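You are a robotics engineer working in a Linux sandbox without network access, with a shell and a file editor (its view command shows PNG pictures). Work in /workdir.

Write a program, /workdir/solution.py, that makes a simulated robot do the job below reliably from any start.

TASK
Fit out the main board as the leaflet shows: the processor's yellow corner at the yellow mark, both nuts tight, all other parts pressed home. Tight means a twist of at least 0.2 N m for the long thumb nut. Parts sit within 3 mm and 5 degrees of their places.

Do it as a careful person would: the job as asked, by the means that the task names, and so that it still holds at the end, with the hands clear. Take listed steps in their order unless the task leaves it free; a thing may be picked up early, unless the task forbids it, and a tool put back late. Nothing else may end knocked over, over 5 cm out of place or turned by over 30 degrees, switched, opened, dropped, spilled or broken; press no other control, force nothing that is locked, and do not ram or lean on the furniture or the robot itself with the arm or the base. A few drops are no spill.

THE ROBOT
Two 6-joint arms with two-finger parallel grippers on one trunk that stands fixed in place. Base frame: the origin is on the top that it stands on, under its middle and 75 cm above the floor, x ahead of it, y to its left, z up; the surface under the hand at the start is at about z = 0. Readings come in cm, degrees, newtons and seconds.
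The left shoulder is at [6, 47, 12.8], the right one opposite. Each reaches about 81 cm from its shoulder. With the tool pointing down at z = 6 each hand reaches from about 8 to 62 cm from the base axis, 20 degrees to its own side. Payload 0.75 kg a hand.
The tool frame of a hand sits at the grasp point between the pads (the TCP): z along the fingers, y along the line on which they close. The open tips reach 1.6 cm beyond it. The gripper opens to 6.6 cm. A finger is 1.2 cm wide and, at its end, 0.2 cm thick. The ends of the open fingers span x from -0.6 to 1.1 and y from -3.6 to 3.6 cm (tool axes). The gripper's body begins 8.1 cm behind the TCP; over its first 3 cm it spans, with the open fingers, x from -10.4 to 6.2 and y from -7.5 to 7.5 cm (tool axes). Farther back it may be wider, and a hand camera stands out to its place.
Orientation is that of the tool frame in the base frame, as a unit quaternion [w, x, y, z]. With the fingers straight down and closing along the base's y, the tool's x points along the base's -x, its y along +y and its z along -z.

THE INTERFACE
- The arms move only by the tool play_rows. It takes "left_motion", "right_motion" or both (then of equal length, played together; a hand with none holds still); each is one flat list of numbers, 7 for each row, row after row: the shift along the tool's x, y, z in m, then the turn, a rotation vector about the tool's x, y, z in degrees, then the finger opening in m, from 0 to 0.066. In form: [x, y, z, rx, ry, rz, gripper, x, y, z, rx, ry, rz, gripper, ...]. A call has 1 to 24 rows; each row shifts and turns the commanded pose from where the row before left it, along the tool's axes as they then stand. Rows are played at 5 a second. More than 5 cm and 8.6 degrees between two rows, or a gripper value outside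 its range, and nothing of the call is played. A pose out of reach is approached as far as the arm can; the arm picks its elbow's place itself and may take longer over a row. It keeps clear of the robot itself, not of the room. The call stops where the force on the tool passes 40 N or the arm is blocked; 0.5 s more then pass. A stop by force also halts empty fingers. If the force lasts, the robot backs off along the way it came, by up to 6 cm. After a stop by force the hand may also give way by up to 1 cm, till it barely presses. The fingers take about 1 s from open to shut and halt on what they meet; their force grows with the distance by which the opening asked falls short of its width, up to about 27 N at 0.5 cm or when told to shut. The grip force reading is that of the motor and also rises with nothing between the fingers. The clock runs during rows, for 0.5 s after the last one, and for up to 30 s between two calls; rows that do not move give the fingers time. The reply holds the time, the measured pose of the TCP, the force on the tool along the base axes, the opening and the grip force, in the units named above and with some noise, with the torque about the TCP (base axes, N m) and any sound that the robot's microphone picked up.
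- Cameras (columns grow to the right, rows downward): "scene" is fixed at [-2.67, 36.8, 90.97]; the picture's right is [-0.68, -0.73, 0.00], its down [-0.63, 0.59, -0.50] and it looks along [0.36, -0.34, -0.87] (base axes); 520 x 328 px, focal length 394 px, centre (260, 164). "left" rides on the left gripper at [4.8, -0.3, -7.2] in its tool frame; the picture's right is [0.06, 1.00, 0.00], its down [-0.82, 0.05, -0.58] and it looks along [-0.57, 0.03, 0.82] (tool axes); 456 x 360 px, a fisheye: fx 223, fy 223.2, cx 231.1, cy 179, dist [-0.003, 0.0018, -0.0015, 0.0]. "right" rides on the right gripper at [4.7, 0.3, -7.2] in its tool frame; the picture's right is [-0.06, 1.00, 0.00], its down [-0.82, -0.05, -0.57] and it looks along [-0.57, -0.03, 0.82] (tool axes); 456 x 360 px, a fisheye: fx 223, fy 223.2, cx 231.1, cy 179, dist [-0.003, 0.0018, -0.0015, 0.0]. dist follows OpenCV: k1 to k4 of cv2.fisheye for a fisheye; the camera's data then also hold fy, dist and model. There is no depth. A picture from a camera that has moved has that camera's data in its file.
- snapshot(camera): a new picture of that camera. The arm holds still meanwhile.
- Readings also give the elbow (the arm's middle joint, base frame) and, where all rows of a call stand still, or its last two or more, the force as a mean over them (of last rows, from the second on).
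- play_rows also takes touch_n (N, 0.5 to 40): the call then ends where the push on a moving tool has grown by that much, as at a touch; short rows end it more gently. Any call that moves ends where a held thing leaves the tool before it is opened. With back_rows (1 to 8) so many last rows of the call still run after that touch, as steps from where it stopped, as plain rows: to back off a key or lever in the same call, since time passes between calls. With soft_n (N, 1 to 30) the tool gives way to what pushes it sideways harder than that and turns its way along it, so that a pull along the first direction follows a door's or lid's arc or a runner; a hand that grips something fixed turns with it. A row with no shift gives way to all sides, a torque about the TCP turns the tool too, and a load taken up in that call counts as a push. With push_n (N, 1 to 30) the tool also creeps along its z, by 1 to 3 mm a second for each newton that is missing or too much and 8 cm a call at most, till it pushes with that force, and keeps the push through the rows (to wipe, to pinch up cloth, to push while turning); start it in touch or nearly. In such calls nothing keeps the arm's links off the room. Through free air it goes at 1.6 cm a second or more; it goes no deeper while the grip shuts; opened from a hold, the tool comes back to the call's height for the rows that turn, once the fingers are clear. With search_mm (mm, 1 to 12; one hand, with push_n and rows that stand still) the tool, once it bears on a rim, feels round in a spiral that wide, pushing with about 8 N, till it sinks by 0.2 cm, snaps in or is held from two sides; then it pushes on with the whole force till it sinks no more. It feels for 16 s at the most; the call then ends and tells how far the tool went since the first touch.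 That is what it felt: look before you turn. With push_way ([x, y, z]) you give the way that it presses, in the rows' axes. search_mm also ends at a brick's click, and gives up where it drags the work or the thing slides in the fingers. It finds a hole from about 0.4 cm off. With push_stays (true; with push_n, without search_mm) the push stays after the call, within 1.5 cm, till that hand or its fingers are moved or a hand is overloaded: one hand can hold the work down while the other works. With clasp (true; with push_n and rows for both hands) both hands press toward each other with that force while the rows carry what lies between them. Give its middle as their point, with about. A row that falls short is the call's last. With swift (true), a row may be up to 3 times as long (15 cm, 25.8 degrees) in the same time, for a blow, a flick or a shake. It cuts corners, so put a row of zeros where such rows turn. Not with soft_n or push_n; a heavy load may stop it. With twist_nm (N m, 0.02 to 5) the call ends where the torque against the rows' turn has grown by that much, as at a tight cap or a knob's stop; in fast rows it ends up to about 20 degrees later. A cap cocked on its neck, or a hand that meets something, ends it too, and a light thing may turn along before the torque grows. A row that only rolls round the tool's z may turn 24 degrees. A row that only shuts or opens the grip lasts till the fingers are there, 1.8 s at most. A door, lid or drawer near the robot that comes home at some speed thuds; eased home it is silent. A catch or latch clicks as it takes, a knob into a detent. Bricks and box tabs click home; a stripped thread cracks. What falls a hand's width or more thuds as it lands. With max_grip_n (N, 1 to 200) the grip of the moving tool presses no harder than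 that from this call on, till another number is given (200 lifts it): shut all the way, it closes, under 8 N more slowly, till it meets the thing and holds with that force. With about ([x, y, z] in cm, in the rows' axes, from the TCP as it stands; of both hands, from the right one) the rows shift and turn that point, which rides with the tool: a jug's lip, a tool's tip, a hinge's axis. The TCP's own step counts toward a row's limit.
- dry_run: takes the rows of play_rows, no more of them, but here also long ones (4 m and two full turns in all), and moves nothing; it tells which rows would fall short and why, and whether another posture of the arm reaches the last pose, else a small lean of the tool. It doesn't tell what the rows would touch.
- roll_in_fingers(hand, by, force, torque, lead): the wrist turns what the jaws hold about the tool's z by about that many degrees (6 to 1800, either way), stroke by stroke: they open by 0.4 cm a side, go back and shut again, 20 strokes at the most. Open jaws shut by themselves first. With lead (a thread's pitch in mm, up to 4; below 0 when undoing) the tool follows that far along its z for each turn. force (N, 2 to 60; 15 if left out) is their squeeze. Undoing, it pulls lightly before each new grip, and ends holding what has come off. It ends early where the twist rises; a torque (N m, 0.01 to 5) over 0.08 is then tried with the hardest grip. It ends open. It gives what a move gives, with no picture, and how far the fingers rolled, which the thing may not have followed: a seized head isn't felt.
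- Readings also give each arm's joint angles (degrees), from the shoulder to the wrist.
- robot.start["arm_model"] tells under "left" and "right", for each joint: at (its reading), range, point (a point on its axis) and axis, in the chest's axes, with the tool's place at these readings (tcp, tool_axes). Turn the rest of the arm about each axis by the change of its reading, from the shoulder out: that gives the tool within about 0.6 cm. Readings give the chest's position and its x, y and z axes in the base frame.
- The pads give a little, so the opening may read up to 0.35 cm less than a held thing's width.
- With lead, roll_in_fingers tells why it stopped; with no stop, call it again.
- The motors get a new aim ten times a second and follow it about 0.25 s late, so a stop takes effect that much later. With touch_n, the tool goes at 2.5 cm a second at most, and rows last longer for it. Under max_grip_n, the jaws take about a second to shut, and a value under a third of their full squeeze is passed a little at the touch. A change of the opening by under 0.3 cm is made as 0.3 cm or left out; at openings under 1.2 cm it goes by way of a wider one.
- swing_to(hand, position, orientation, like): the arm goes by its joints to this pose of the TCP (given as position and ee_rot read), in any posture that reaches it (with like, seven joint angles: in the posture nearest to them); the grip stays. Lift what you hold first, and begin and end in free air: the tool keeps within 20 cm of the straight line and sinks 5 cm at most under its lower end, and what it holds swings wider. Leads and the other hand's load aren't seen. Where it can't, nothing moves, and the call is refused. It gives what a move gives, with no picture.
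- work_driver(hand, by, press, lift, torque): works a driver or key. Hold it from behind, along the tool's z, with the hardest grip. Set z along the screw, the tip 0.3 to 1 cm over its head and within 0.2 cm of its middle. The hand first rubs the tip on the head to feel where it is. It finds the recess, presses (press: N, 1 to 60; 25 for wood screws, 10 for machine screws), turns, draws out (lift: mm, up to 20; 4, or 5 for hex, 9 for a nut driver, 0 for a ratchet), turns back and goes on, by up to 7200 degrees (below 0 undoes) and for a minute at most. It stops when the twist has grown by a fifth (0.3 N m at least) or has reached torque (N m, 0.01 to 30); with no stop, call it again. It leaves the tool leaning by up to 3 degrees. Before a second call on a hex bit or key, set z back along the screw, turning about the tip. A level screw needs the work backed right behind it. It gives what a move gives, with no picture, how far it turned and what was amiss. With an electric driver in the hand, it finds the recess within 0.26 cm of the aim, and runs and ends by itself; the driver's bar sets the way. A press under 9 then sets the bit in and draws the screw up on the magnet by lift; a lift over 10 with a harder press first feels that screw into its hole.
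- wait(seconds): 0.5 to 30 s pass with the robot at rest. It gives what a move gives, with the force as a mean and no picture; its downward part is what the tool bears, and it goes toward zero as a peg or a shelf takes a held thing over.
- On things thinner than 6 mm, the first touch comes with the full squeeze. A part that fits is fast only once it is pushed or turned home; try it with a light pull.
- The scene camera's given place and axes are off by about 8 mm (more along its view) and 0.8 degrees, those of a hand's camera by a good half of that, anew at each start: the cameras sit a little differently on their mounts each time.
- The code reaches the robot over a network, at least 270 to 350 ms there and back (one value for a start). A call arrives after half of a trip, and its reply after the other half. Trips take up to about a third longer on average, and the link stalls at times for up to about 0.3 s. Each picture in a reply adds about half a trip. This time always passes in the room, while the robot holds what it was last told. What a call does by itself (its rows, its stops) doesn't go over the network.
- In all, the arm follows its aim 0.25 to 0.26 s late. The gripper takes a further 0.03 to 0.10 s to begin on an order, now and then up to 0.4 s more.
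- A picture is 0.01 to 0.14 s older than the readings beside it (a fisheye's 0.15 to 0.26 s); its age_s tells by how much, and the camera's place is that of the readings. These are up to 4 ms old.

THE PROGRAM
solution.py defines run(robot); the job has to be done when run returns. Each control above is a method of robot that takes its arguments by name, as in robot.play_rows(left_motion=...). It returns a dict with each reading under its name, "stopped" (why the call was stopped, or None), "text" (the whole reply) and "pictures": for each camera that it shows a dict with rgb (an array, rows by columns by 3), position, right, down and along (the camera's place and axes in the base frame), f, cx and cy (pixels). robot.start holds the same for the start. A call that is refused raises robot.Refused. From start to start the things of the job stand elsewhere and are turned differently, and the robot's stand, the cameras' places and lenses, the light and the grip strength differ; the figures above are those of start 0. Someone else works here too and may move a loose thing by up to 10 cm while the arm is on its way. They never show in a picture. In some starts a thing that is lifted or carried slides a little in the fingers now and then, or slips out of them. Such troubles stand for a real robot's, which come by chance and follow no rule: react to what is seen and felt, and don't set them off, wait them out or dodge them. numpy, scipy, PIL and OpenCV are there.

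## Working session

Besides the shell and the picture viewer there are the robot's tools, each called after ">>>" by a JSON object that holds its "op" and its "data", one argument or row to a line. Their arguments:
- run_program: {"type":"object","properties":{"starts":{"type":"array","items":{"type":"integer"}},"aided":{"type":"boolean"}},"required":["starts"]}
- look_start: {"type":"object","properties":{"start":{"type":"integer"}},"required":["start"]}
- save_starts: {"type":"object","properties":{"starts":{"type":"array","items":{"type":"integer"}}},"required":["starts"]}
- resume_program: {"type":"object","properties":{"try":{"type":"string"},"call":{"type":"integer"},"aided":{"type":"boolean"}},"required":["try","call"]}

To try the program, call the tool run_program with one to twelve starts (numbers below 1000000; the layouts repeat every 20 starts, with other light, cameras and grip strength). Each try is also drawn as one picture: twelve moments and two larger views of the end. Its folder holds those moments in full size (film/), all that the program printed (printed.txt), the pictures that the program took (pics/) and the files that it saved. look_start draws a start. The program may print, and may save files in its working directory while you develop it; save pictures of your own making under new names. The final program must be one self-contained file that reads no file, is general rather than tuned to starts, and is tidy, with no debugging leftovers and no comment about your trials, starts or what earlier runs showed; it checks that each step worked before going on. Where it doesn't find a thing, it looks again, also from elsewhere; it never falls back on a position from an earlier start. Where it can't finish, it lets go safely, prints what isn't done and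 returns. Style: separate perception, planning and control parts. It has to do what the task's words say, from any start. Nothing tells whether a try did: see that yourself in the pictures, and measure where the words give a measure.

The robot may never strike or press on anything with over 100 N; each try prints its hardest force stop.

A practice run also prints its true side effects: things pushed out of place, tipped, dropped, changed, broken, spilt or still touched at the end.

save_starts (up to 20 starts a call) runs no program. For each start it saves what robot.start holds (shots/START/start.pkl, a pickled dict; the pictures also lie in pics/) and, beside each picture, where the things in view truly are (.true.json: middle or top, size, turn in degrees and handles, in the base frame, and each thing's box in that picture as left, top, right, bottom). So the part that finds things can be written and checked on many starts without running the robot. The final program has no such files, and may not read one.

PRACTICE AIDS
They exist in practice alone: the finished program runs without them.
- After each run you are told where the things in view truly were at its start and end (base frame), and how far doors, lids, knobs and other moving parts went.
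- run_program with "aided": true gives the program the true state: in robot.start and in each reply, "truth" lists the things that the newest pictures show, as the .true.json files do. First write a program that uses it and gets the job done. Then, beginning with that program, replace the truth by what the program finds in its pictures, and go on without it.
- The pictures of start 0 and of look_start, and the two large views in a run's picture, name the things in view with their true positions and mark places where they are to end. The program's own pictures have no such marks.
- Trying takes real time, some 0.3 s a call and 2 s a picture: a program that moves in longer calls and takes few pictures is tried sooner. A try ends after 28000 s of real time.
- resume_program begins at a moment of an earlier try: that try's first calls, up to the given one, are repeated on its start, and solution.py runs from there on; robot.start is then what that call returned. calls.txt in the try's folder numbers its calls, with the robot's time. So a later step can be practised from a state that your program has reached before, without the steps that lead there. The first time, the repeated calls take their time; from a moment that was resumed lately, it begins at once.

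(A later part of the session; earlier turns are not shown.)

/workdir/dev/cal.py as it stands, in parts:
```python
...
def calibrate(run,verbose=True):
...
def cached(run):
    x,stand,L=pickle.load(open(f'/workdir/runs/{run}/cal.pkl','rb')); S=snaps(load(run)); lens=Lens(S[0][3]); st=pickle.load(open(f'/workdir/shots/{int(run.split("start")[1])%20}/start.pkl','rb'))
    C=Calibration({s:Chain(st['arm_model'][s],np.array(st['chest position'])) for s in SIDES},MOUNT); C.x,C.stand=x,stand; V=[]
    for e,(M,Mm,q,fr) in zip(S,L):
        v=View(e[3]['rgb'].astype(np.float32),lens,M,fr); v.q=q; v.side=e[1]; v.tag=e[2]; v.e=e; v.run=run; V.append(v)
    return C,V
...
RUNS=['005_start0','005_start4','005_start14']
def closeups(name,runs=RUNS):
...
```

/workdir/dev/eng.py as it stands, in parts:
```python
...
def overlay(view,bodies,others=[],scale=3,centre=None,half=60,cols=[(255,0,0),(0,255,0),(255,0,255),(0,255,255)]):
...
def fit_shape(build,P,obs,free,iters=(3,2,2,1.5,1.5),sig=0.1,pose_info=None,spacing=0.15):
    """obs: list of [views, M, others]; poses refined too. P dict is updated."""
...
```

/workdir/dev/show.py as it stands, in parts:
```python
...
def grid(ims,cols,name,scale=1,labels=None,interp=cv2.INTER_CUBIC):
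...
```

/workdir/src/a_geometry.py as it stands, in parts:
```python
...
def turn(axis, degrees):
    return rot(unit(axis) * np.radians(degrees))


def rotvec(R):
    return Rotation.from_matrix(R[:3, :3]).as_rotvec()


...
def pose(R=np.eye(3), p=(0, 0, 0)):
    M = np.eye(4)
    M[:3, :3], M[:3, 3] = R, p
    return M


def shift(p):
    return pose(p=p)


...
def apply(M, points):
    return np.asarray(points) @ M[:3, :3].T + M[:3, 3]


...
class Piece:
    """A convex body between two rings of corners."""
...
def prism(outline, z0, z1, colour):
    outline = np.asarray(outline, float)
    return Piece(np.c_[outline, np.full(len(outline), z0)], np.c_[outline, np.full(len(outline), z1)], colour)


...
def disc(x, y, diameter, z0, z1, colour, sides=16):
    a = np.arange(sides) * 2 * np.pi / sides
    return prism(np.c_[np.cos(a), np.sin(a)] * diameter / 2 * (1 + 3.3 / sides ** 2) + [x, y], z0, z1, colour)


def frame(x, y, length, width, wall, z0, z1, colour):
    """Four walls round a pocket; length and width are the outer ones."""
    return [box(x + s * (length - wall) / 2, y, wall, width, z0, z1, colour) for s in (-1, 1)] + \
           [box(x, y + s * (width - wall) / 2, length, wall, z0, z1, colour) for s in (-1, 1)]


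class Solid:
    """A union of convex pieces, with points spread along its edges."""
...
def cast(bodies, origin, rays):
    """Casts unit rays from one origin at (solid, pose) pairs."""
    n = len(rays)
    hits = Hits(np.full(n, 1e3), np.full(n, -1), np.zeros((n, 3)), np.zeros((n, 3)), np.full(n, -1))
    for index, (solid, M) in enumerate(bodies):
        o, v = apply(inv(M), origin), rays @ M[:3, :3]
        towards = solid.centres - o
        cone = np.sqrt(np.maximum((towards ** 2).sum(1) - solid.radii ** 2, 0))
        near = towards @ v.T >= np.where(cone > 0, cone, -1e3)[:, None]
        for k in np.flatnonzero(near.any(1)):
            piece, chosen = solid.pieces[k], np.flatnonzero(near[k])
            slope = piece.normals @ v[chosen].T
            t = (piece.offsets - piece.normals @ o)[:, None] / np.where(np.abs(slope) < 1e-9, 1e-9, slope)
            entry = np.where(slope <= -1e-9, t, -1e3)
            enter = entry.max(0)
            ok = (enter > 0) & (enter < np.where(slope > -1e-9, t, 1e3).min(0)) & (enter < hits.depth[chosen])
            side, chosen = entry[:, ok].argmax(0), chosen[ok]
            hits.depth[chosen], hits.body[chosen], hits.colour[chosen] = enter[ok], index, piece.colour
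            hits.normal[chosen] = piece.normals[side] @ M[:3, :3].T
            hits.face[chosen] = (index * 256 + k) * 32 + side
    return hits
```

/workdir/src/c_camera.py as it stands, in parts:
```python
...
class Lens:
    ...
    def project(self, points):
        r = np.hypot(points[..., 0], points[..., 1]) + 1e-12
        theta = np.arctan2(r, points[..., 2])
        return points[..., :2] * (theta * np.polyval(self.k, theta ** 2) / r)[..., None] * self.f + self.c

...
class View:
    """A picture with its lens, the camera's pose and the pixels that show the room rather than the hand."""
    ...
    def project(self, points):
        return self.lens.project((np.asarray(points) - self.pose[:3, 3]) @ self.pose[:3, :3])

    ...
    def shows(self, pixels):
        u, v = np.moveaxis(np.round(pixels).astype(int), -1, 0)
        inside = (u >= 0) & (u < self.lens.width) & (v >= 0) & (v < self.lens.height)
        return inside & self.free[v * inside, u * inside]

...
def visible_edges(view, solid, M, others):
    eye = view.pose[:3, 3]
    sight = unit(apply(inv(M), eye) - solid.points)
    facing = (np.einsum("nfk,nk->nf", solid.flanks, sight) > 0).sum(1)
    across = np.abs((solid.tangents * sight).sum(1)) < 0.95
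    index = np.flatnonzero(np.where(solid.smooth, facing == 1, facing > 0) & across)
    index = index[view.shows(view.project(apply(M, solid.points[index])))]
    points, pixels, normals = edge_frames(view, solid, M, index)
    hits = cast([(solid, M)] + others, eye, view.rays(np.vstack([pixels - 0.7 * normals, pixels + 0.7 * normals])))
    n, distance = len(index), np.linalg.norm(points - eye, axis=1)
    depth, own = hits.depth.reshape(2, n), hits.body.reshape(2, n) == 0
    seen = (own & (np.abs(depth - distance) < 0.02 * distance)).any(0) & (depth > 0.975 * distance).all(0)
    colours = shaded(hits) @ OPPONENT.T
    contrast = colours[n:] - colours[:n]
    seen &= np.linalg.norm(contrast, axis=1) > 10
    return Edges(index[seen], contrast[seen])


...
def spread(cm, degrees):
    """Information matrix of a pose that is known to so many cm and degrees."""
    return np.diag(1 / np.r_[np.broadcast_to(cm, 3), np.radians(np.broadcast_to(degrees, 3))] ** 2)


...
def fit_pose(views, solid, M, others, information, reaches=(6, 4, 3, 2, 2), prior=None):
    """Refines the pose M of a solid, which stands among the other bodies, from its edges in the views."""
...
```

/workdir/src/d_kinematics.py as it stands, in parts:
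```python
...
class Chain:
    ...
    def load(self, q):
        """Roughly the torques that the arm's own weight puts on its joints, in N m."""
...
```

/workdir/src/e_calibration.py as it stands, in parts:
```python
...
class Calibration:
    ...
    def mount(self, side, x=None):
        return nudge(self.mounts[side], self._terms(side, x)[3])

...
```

View /workdir/v/a.png

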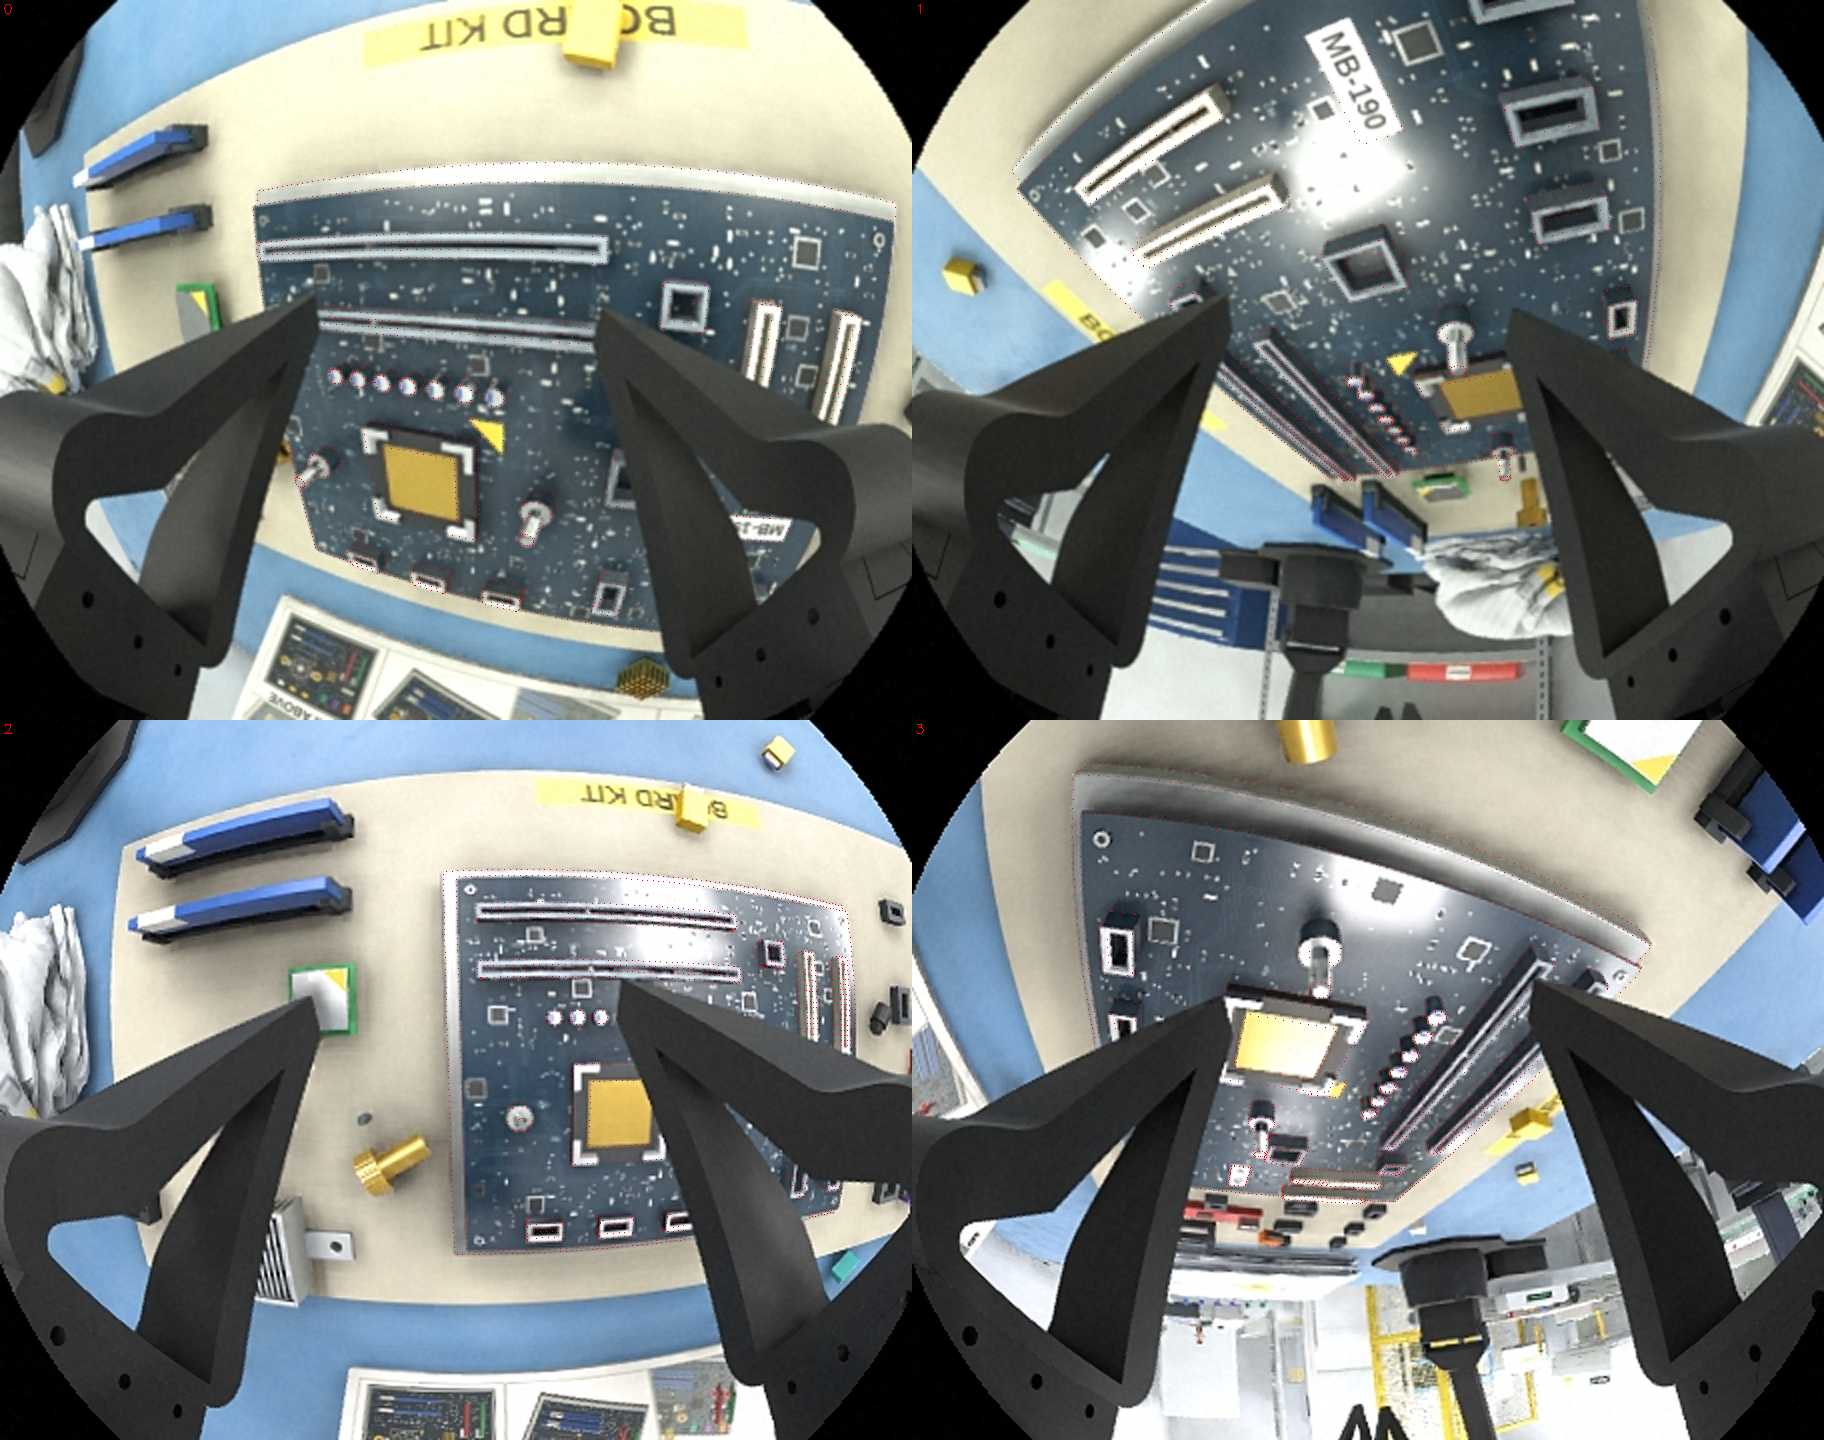

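```bash
cd /workdir/dev; cat > ../src/b_models.py <<'E'
# ======================================================================================
# Models. The world frame is the kit's: its origin lies on the table under the middle of
# the board, x runs toward the leaflet, y toward the card slots, z up.
# ======================================================================================

MAT_TOP, BOARD_TOP = 0.8, 3.0

TABLE, MAT, LAMINATE = (100, 145, 195), (200, 194, 175), (52, 72, 94)
SLATE, STEEL, IVORY, GOLD = (115, 135, 160), (222, 225, 230), (225, 222, 205), (215, 175, 75)
GREY, BLACK, WHITE, YELLOW = (95, 98, 104), (60, 60, 63), (240, 240, 238), (240, 210, 80)


def board_pieces():
    z = BOARD_TOP
    pieces = [box(0, 0, 19.0, 24.4, z - 0.16, z, LAMINATE), box(0, 0, 20.4, 25.8, MAT_TOP, 2.0, (195, 198, 204))]
    for y in (10.48, 7.27, 4.06):
        pieces += frame(6.65, y, 2.2, 1.2, 0.25, z, z + 0.76, SLATE)
    for y in (-0.77, -4.48, -8.19):
        pieces += frame(8.14, y, 1.03, 1.8, 0.25, z, z + 0.76, STEEL)
    pieces += frame(0.44, 4.04, 2.0, 2.0, 0.24, z, z + 0.76, SLATE) + frame(-5.98, 4.74, 1.4, 1.4, 0.24, z, z + 0.76, SLATE)
    for y in (10.47, 7.46):
        pieces += frame(-3.48, y, 5.7, 0.82, 0.3, z, z + 0.7, IVORY)
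    for x in (-4.68, -7.48):
        pieces += frame(x, -4.49, 0.8, 13.6, 0.26, z, z + 0.7, SLATE)
    pieces += [box(2.25, -4.49, 4.82, 4.82, z, z + 0.38, (75, 75, 78)), box(2.25, -4.49, 3.22, 3.22, z, z + 0.39, GOLD)]
    for a, b in itertools.product((-1, 1), repeat=2):
        pieces += [box(2.25 + 2.24 * a, -4.49 + 1.8 * b, 0.36, 1.23, z + 0.38, z + 0.68, STEEL),
                   box(2.25 + 1.8 * a, -4.49 + 2.24 * b, 1.23, 0.36, z + 0.38, z + 0.68, STEEL)]
    for y in (0.51, -9.49):
        pieces += [disc(2.25, y, 1.2, z, z + 0.9, (190, 192, 196)), disc(2.25, y, 0.57, z, z + 2.4, (200, 200, 205))]
    pieces += [box(2.44, 9.26, 1.16, 3.26, z, z + 0.01, WHITE),
               prism([(-0.98, -1.06), (-0.98, -2.43), (0.39, -1.06)], z, z + 0.01, YELLOW)]
    for y in -1.2 - 1.1 * np.arange(7):
        pieces += [disc(-2.36, y, 0.66, z, z + 0.76, (50, 55, 70), 10), disc(-2.36, y, 0.66, z + 0.76, z + 0.78, (200, 205, 230), 10)]
    return pieces


def mat_pieces():
    z = MAT_TOP
    pieces = [box(-1.5, 0, 32, 74, 0, z, MAT), box(-15.95, 0, 1.85, 15, z, z + 0.01, (235, 220, 95))]
    holders = [(-11, y, 1.55, 2.3) for y in (20, 26, 32)] + [(-4, y, 2.7, 1.7) for y in (20, 26, 32)]
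    for x, y, length, width in holders + [(3.5, 20, 1.9, 1.9), (9.5, 20, 2.5, 2.5)]:
        pieces += frame(x, y, length, width, 0.49, z, z + 0.86, GREY)
    for y in (28, 33.5):
        pieces += frame(7, y, 7.5, 1.3, 0.51, z, z + 0.7, GREY)
        pieces += [box(7 + 3.4 * a, y + 0.3 * b, 0.78, 0.38, z, z + 2.05, GREY) for a in (-1, 1) for b in (-1, 1)]
    for x in (-9.5, -14.1):
        pieces += [box(x, -25, 1.2, 13.9, z, z + 0.7, BLACK)]
        pieces += [box(x + 0.58 * a, -25 + 6.13 * b, 0.4, 0.8, z, z + 2.17, BLACK) for a in (-1, 1) for b in (-1, 1)]
    return pieces + [disc(2.5, y, 0.5, z, z + 1.15, GREY) for y in (-17.5, -22.7)]


KIT = Solid(board_pieces() + mat_pieces(), 0.3)
GROUND = [(Solid([box(0, 0, 200, 300, -1, 0, TABLE)], 1000), np.eye(4))]
E
for s in "0.62 + 0.38" "0.5 + 0.5" "0.42 + 0.58"; do sed -i "s/return hits.colour \* (.* \* hits.normal/return hits.colour * ($s * hits.normal/" ../src/c_camera.py; python - <<'E'
from cal import *
t=time.time(); C,V=calibrate('005_start4',False); f=[v.fit for v in V if v.fit]; print(len(f),np.mean([x.support for x in f]),np.mean([x.count*x.support for x in f]),time.time()-t)
E
done
```

```text
67 0.6262161293943133 1236.268774809694 7.295342683792114
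68 0.6218578189989175 1234.8396482510789 7.634186029434204
68 0.62739209932882 1249.1851900023862 7.5771636962890625
```

```bash
cd /workdir/dev; sed -i "s/return hits.colour \* (.* \* hits.normal/return hits.colour * (0.5 + 0.5 * hits.normal/" ../src/c_camera.py; python cal.py 005_start0 005_start4 005_start14 006_start0 | grep -E "base|rms"; cat > parts.py <<'E'
from cal import *
I=np.eye(4); ENV=[(KIT,I)]+GROUND
CUBE=[r.as_matrix() for r in Rotation.create_group('O')]
BRASS=(205,165,65)
def module(c): return lambda P:[box(0,0,P['l'],P['w'],P['f'],P['h'],c),box(0,0,P['fl'],P['fw'],0,P['f'],(70,70,74))]
def plug(c): return lambda P:[box(0,0,P['l'],P['w'],P['f'],P['h'],c),box(0,0,P['fl'],P['fw'],0,P['f'],(150,152,158))]
beeper=lambda P:[disc(0,0,P['d'],P['f'],P['h'],(75,75,78)),box(0,0,P['fl'],P['fl'],0,P['f'],(68,68,70))]
cooler=lambda P:[box(0,0,P['l'],P['l'],P['f'],P['h'],(170,130,50)),box(0,0,1.4,1.4,0,P['f'],(60,60,62))]
nut=lambda P:[disc(0,0,P['D'],P['f'],P['h'],BRASS),disc(0,0,P['d'],0,P['f'],BRASS),disc(0,0,P['b'],-0.01,P['h']+0.01,(40,30,15),10)]
fan=lambda P:[box(0,0,P['l'],P['l'],0,P['h'],(62,62,65)),disc(0,0,P['d'],0.1,P['h']+0.01,WHITE)]
proc=lambda P:[box(0,0,P['l'],P['l'],0,P['f'],(70,150,85)),box(0,0,P['L'],P['L'],P['f'],P['h'],(190,192,198)),prism([(-P['a'],P['a']),(-P['a'],P['b']),(-P['b'],P['a'])],P['f'],P['h']+0.01,YELLOW)]
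def sink(P):
    return [box(0,0,P['l'],P['l'],0,P['h'],(215,218,224)),box(0,0,P['i'],P['i'],1,P['h']+0.01,(130,132,136)),box(0,0,P['ew'],P['el'],P['e0'],P['e1'],(215,218,224))]+[disc(0,s*P['hy'],P['hd'],P['e0'],P['e1']+0.01,(100,98,90),10) for s in(-1,1)]
def card(c): return lambda P:[box(0,0,P['l'],P['t'],P['f'],P['b'],c),box(0,0,P['l'],P['bt'],P['b'],P['h'],c),box(P['tx'],0,P['tl'],P['t'],0,P['f'],GOLD),
    box(P['px'],-P['pt']/2,P['pl'],P['pt'],P['p0'],P['p1'],(200,200,205)),box(P['cx'],-0.12,P['cl'],0.1,P['cz']-P['cl']/2,P['cz']+P['cl']/2,(70,70,72)),box(P['dx'],0.12,P['dl'],0.1,P['dz']-P['dl']/2,P['dz']+P['dl']/2,(70,70,72))]
mP=dict(l=2.2,w=1.4,f=0.7,h=2.3,fl=1.6,fw=0.6)
SPEC={'module':([('orange firmware module',module((240,140,65))),('purple security module',module((150,90,205))),('teal flash module',module((60,185,175)))],mP),
'plug':([('yellow loopback plug',plug(YELLOW))],dict(l=1.2,w=1.7,f=0.7,h=3.1,fl=0.45,fw=1.2)),
'beeper':([('black beeper',beeper)],dict(d=1.4,f=0.7,h=2.1,fl=0.8)),
'cooler':([('chipset cooler',cooler)],dict(l=2.4,f=0.7,h=2.1)),
'nut':([('long thumb nut',nut)],dict(D=2.3,d=1.25,f=2.55,h=3.7,b=0.6)),
'fan':([('processor fan',fan)],dict(l=5.4,h=1.5,d=1.55)),
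'proc':([('processor',proc)],dict(l=3.8,f=0.15,L=3.15,h=0.5,a=1.55,b=0.4)),
'sink':([('heat sink',sink)],dict(l=6,h=3,i=5.5,ew=1.8,el=12,e0=0.2,e1=0.5,hy=5,hd=0.75)),
'card':([('red sound card',card((215,65,60))),('green network card',card((65,165,85)))],dict(l=7.6,t=0.16,f=0.6,b=4.6,bt=0.8,h=5.4,tx=0,tl=5,px=2.95,pt=1.3,pl=1.7,p0=2.85,p1=4.55,cx=-1.2,cl=1.6,cz=2.5,dx=-1,dl=1.0,dz=2.2))}
if __name__=='__main__':
  ims=[]; out=pickle.load(open('partobs.pkl','rb')) if os.path.exists('partobs.pkl') else {}
  for kind in sys.argv[1:]:
    L,P=SPEC[kind]; P=dict(P); obs=[]; out[kind]=[]
    for name,b in L:
        S=Solid(b(P),0.15); mid=(S.low+S.high)/2
        for vs,c,t,V in closeups(name):
            vv=[v for v in V if v.tag not in('finger','other','stand') and np.linalg.norm(v.pose[:3,3]-c)<22 and v.shows(v.project(c))]
            vv=vs+[v for v in vv if not any(v is w for w in vs)][:6]
            best=None
            for R in CUBE:
                R=turn(Z,t['yaw'])@R
                if (abs(R[2,2])>0.5)!=(t['tilt']<45) or (t['tilt']<45 and R[2,2]<0): continue
                for tl in([0] if kind not in('card','nut','beeper') else [0,10,-10] if kind!='beeper' else [0,30,60]):
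                    Rr=R@turn(X if kind!='beeper' else Z,tl); M=pose(Rr,c-Rr@mid); f=fit_pose(vs,S,M,GROUND,spread(0.3,10),(8,6,4,3,2))
                    if best is None or f.support>best.support: best=f
            obs.append([vv,best.pose,ENV,b,c,name]); print(name,round(best.support,2),(apply(best.pose,mid)-c).round(2),end='; ')
    print()
    # joint fit: one builder per colour
    Ps=[]
    for name,b in L:
        Q=dict(P); o=[x for x in obs if x[5]==name]; fit_shape(b,Q,o,[k for k in Q],(3,2,2,1.5,1.5,1.5),pose_info=spread(0.3,10))
        for x in o:
            out[kind].append((name,x[0][0].run,x[1])); S=Solid(b(Q),0.1)
            if len(ims)<18: ims+=[overlay(v,[(S,x[1])],ENV,3 if S.radius<5 else 2,x[4],50 if S.radius<5 else 75) for v in x[0][1:2]]
  pickle.dump(out,open('partobs.pkl','wb')); grid(ims,6,'a')
E
time python parts.py module plug beeper cooler; cp ../v/a.png ../v/b.png; python parts.py nut fan proc sink card
```

```text
005_start0 base [-36.88  -3.04  -0.01] [ 0.11 -0.14  0.03] 71 95
  rms [0.03 0.04 0.03] [0.09 0.1  0.06]
005_start4 base [-37.58   1.57  -0.03] [ 0.03 -0.2   0.62] 68 94
  rms [0.04 0.03 0.03] [0.08 0.1  0.06]
005_start14 base [-37.12   6.92  -0.27] [ 0.06  0.12 -0.07] 53 87
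  rms [0.04 0.04 0.03] [0.08 0.09 0.07]
006_start0 base [-36.85  -3.08   0.03] [ 0.12 -0.09  0.14] 47 83
  rms [0.03 0.03 0.04] [0.09 0.1  0.07]
orange firmware module 0.61 [-0.03  0.07 -0.06]; orange firmware module 0.6 [-0.02  0.04 -0.09]; orange firmware module 0.62 [-0.02 -0.04 -0.07]; purple security module 0.44 [ 0.07  0.02 -0.08]; purple security module 0.4 [ 0.01  0.04 -0.03]; purple security module 0.27 [ 0.01 -0.06 -0.04]; teal flash module 0.32 [-0.13 -0.04 -0.44]; teal flash module 0.68 [-0.01 -0.01 -0.07]; teal flash module 0.65 [ 0.06  0.12 -0.11]; 
med px 0.201 l=2.160 w=1.302 f=0.695 h=2.270 fl=1.585 fw=0.562
med px 0.221 l=2.160 w=1.301 f=0.689 h=2.254 fl=1.602 fw=0.547
med px 0.199 l=2.160 w=1.272 f=0.700 h=2.262 fl=1.602 fw=0.564?
yellow loopback plug 0.8 [-0.46  0.06 -0.3 ]; yellow loopback plug 0.5 [-0.03 -0.02 -0.03]; 
med px 0.195 l=1.105 w=1.690 f=0.657 h=3.030 fl=0.462? fw=1.229
black beeper 0.59 [-0.01  0.05 -0.03]; black beeper 0.53 [ 0.05 -0.01 -0.06]; black beeper 0.48 [ 0.03 -0.04 -0.  ]; 
med px 0.222 d=1.358 f=0.664 h=2.049 fl=0.776
chipset cooler 0.4 [ 0.07  0.03 -0.03]; chipset cooler 0.24 [ 0.04 -0.01 -0.05]; chipset cooler 0.15 [0.06 0.03 0.45]; 
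med px 0.297 l=2.338 f=0.770? h=2.091?
long thumb nut 0.51 [ 0.05 -0.01 -0.07]; long thumb nut 0.5 [ 0.04  0.01 -0.06]; long thumb nut 0.51 [ 0.07  0.   -0.03]; long thumb nut 0.39 [ 0.08 -0.02  0.08]; long thumb nut 0.34 [0.05 0.05 0.07]; long thumb nut 0.28 [0.08 0.03 0.07]; 
med px 0.224 D=2.400 d=1.368 f=2.601 h=3.690 b=0.605
processor fan 0.63 [ 0.16 -0.05 -0.04]; processor fan 0.67 [ 0.09 -0.04 -0.02]; processor fan 0.47 [-0.06  0.01  0.05]; 
med px 0.234 l=5.408 h=1.455 d=1.613
processor 0.42 [ 0.04 -0.01 -0.05]; processor 0.45 [ 0.07 -0.06  0.  ]; processor 0.4 [ 0.05  0.01 -0.04]; 
med px 0.26 l=3.819 f=0.173 L=3.139 h=0.501 a=1.561 b=0.207
heat sink 0.61 [ 0.12 -0.02 -0.07]; heat sink 0.57 [ 0.06 -0.03 -0.04]; heat sink 0.62 [ 0.04 -0.01 -0.11]; 
med px 0.339 l=6.033 h=2.952 i=5.467 ew=1.809 el=12.010 e0=0.033? e1=0.463 hy=5.007 hd=0.706
red sound card 0.61 [-0.01 -0.01 -0.01]; red sound card 0.56 [ 0.01 -0.03 -0.  ]; red sound card 0.43 [ 0.03  0.04 -0.03]; green network card 0.11 [-0.3   0.13  0.04]; green network card 0.56 [-0.02 -0.06 -0.07]; green network card 0.34 [-0.    0.02 -0.01]; 
med px 0.188 l=7.589 t=0.143 f=0.590 b=4.594 bt=0.773 h=5.405 tx=0.005 tl=5.015 px=2.901 pt=1.258 pl=1.799 p0=2.705? p1=4.374 cx=-1.207 cl=1.608 cz=2.583 dx=-0.945 dl=0.946 dz=2.272
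med px 0.185 l=7.613 t=0.013 f=0.571 b=4.589 bt=0.737 h=5.380 tx=-0.004 tl=5.037? px=2.901 pt=1.242 pl=1.797 p0=2.552 p1=4.350 cx=-1.189 cl=1.621 cz=2.556 dx=-0.928 dl=1.060? dz=2.150
real	0m8.377s
user	0m7.675s
sys	0m0.700s
```

View /workdir/v/b.png

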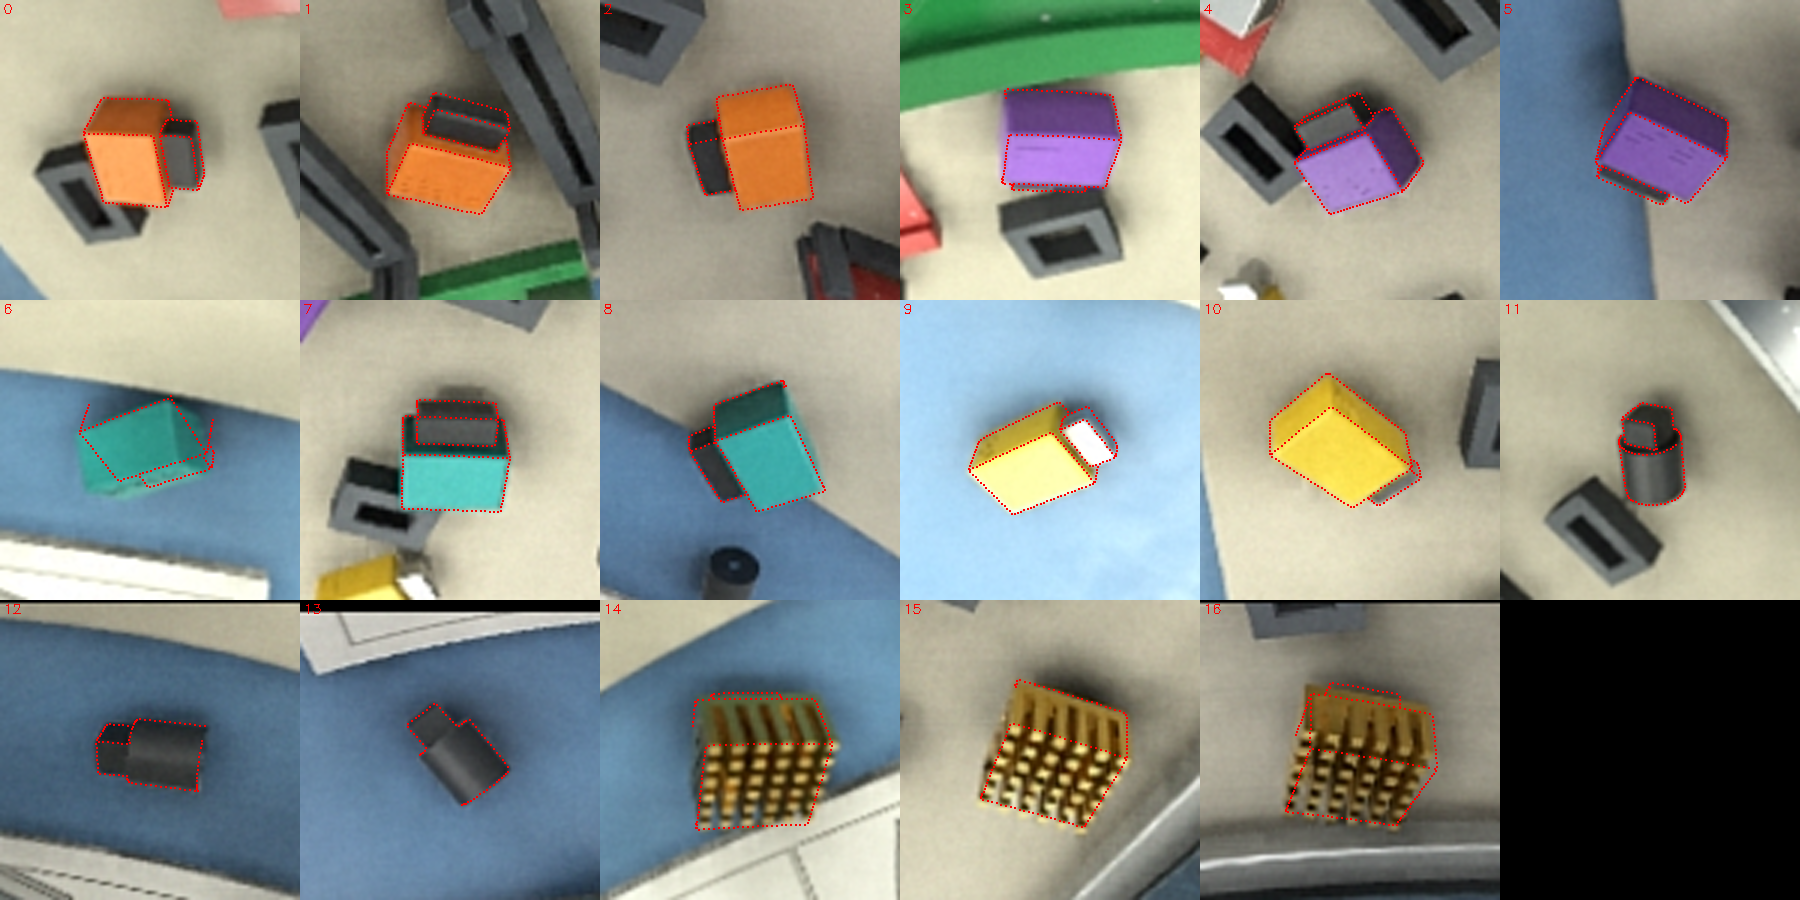

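View /workdir/v/a.png

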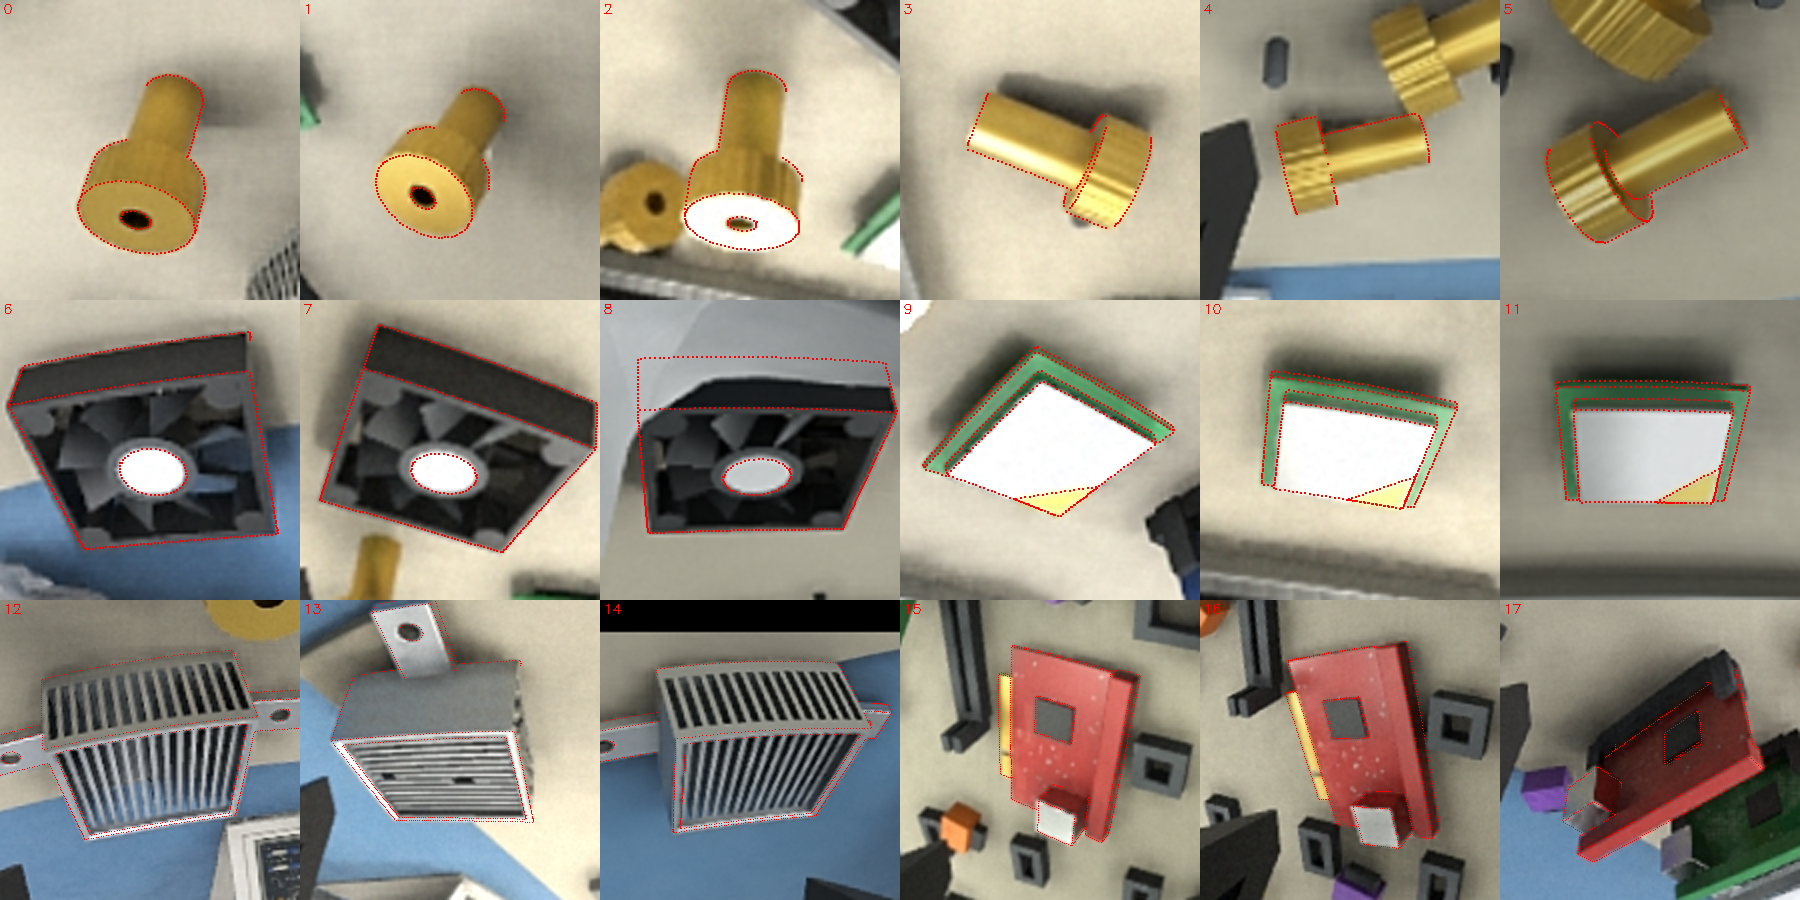

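```bash
cd /workdir/dev; python - <<'E'
p='/workdir/src/c_camera.py'; s=open(p).read()
s=s.replace("""    seen = (own & (np.abs(depth - distance) < 0.02 * distance)).any(0) & (depth > 0.975 * distance).all(0)
""","""    slack = np.where(solid.smooth[index], 0.05, 0.025) * distance
    seen = (own & (np.abs(depth - distance) < slack)).any(0) & (depth > distance - slack).all(0)
""")
open(p,'w').write(s)
p='/workdir/src/a_geometry.py'; s=open(p).read()
s=s.replace("np.full(n, -1), np.zeros((n, 3)), np.zeros((n, 3))","np.full(n, -1), np.full((n, 3), 255.0), np.zeros((n, 3))")
open(p,'w').write(s)
E
cat > fing.py <<'E'
from cal import *
I=np.eye(4)
def ring(x0,x1,y0,y1,z,s): return [(x0,s*y0,z),(x1,s*y0,z),(x1,s*y1,z),(x0,s*y1,z)]
def finger(P,s): return [Piece(ring(P['b1'],P['f1'],P['i1'],P['o1'],-3,s),ring(P['b0'],P['f0'],P['i0'],P['o0'],P['z'],s),(45,45,47))]
P=dict(b0=-0.15,f0=0.85,i0=0.0,o0=0.12,z=1.6,b1=-2.0,f1=1.5,i1=0.33,o1=1.95)
obs=[]; ims=[]
for run in RUNS+['006_start0']:
    C,V=cached(run); lens=V[0].lens
    disc_=np.linalg.norm(np.dstack(np.meshgrid(np.arange(456),np.arange(360)))-lens.c,axis=-1)<215
    for v in V:
        if v.tag=='finger' and v.e[4]['width']>0.5:
            obs.append((View(v.rgb,lens,C.mount(v.side),disc_),v.e[4]['width']))
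oth=[(View(r.astype(np.float32),lens,M,V[60].free),w) for r,M,w in pickle.load(open('other.pkl','rb'))[12:24]]
import eng
def build(P): return finger(P,1)
def mirror(v):  # mirror the view in y so that one finger model serves both
    F=np.diag([1,-1,1,1.]); return View(v.rgb,v.lens,F@v.pose,v.free)
def ob(L): return [[[vv],shift([0,w/2,0]),[]] for v,w in L for vv in (v,mirror(v))]
for name,L in(('own',obs),('other',oth),('both',obs+oth*4)):
    Q=dict(P); fit_shape(build,Q,ob(L),list(Q),(5,4,3,2,2,2),sig=0.1)
for v,w in obs[::5][:4]+obs[3::10][:2]+oth[:6]:
    S=Solid(finger(Q,1),0.08); S2=Solid(finger(Q,-1),0.08); ims.append(overlay(v,[(S,shift([0,w/2,0])),(S2,shift([0,-w/2,0]))],[],2,[0,0,0],112))
grid(ims,4,'a')
for v,w in obs[::5]:
    S=Solid([Piece(p.corners[:4]+[0,s*w/2,0],p.corners[4:]+[0,s*w/2,0],p.colour) for s in(1,-1) for p in finger(Q,s)],0.1)
    f=fit_pose([v],S,I,[],spread(0.3,0.5),(5,3,2,2)); print(w,round(f.support,2),f.count,f.pose[:3,3].round(3),np.degrees(rotvec(f.pose)).round(2))
E
python fing.py
```

```text
med px 0.561 b0=-0.152 f0=0.845 i0=0.019 o0=0.222 z=1.553 b1=-1.548 f1=1.729 i1=0.374 o1=2.081
med px 0.468 b0=0.074 f0=1.030 i0=0.047 o0=0.177 z=1.463 b1=-1.830 f1=1.889 i1=0.365 o1=1.967
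med px 0.607 b0=-0.050 f0=0.965 i0=-0.014 o0=0.015 z=1.460 b1=-1.713 f1=1.750 i1=0.409 o1=2.062
6.59 0.52 430 [-0.01  0.04  0.05] [ 0.24 -0.94  0.22]
6.59 0.53 430 [-0.05  0.03 -0.1 ] [-0.12 -0.95 -0.08]
6.6 0.53 431 [-0.04  0.01  0.1 ] [ 0.1  -1.11  0.27]
6.6 0.53 430 [-0.05  0.01 -0.04] [ 0.03 -0.98 -0.49]
6.6 0.52 431 [-0.02  0.04 -0.01] [ 0.19 -1.    0.78]
6.6 0.52 432 [ 0.01  0.01 -0.14] [-0.17 -1.01  0.49]
```

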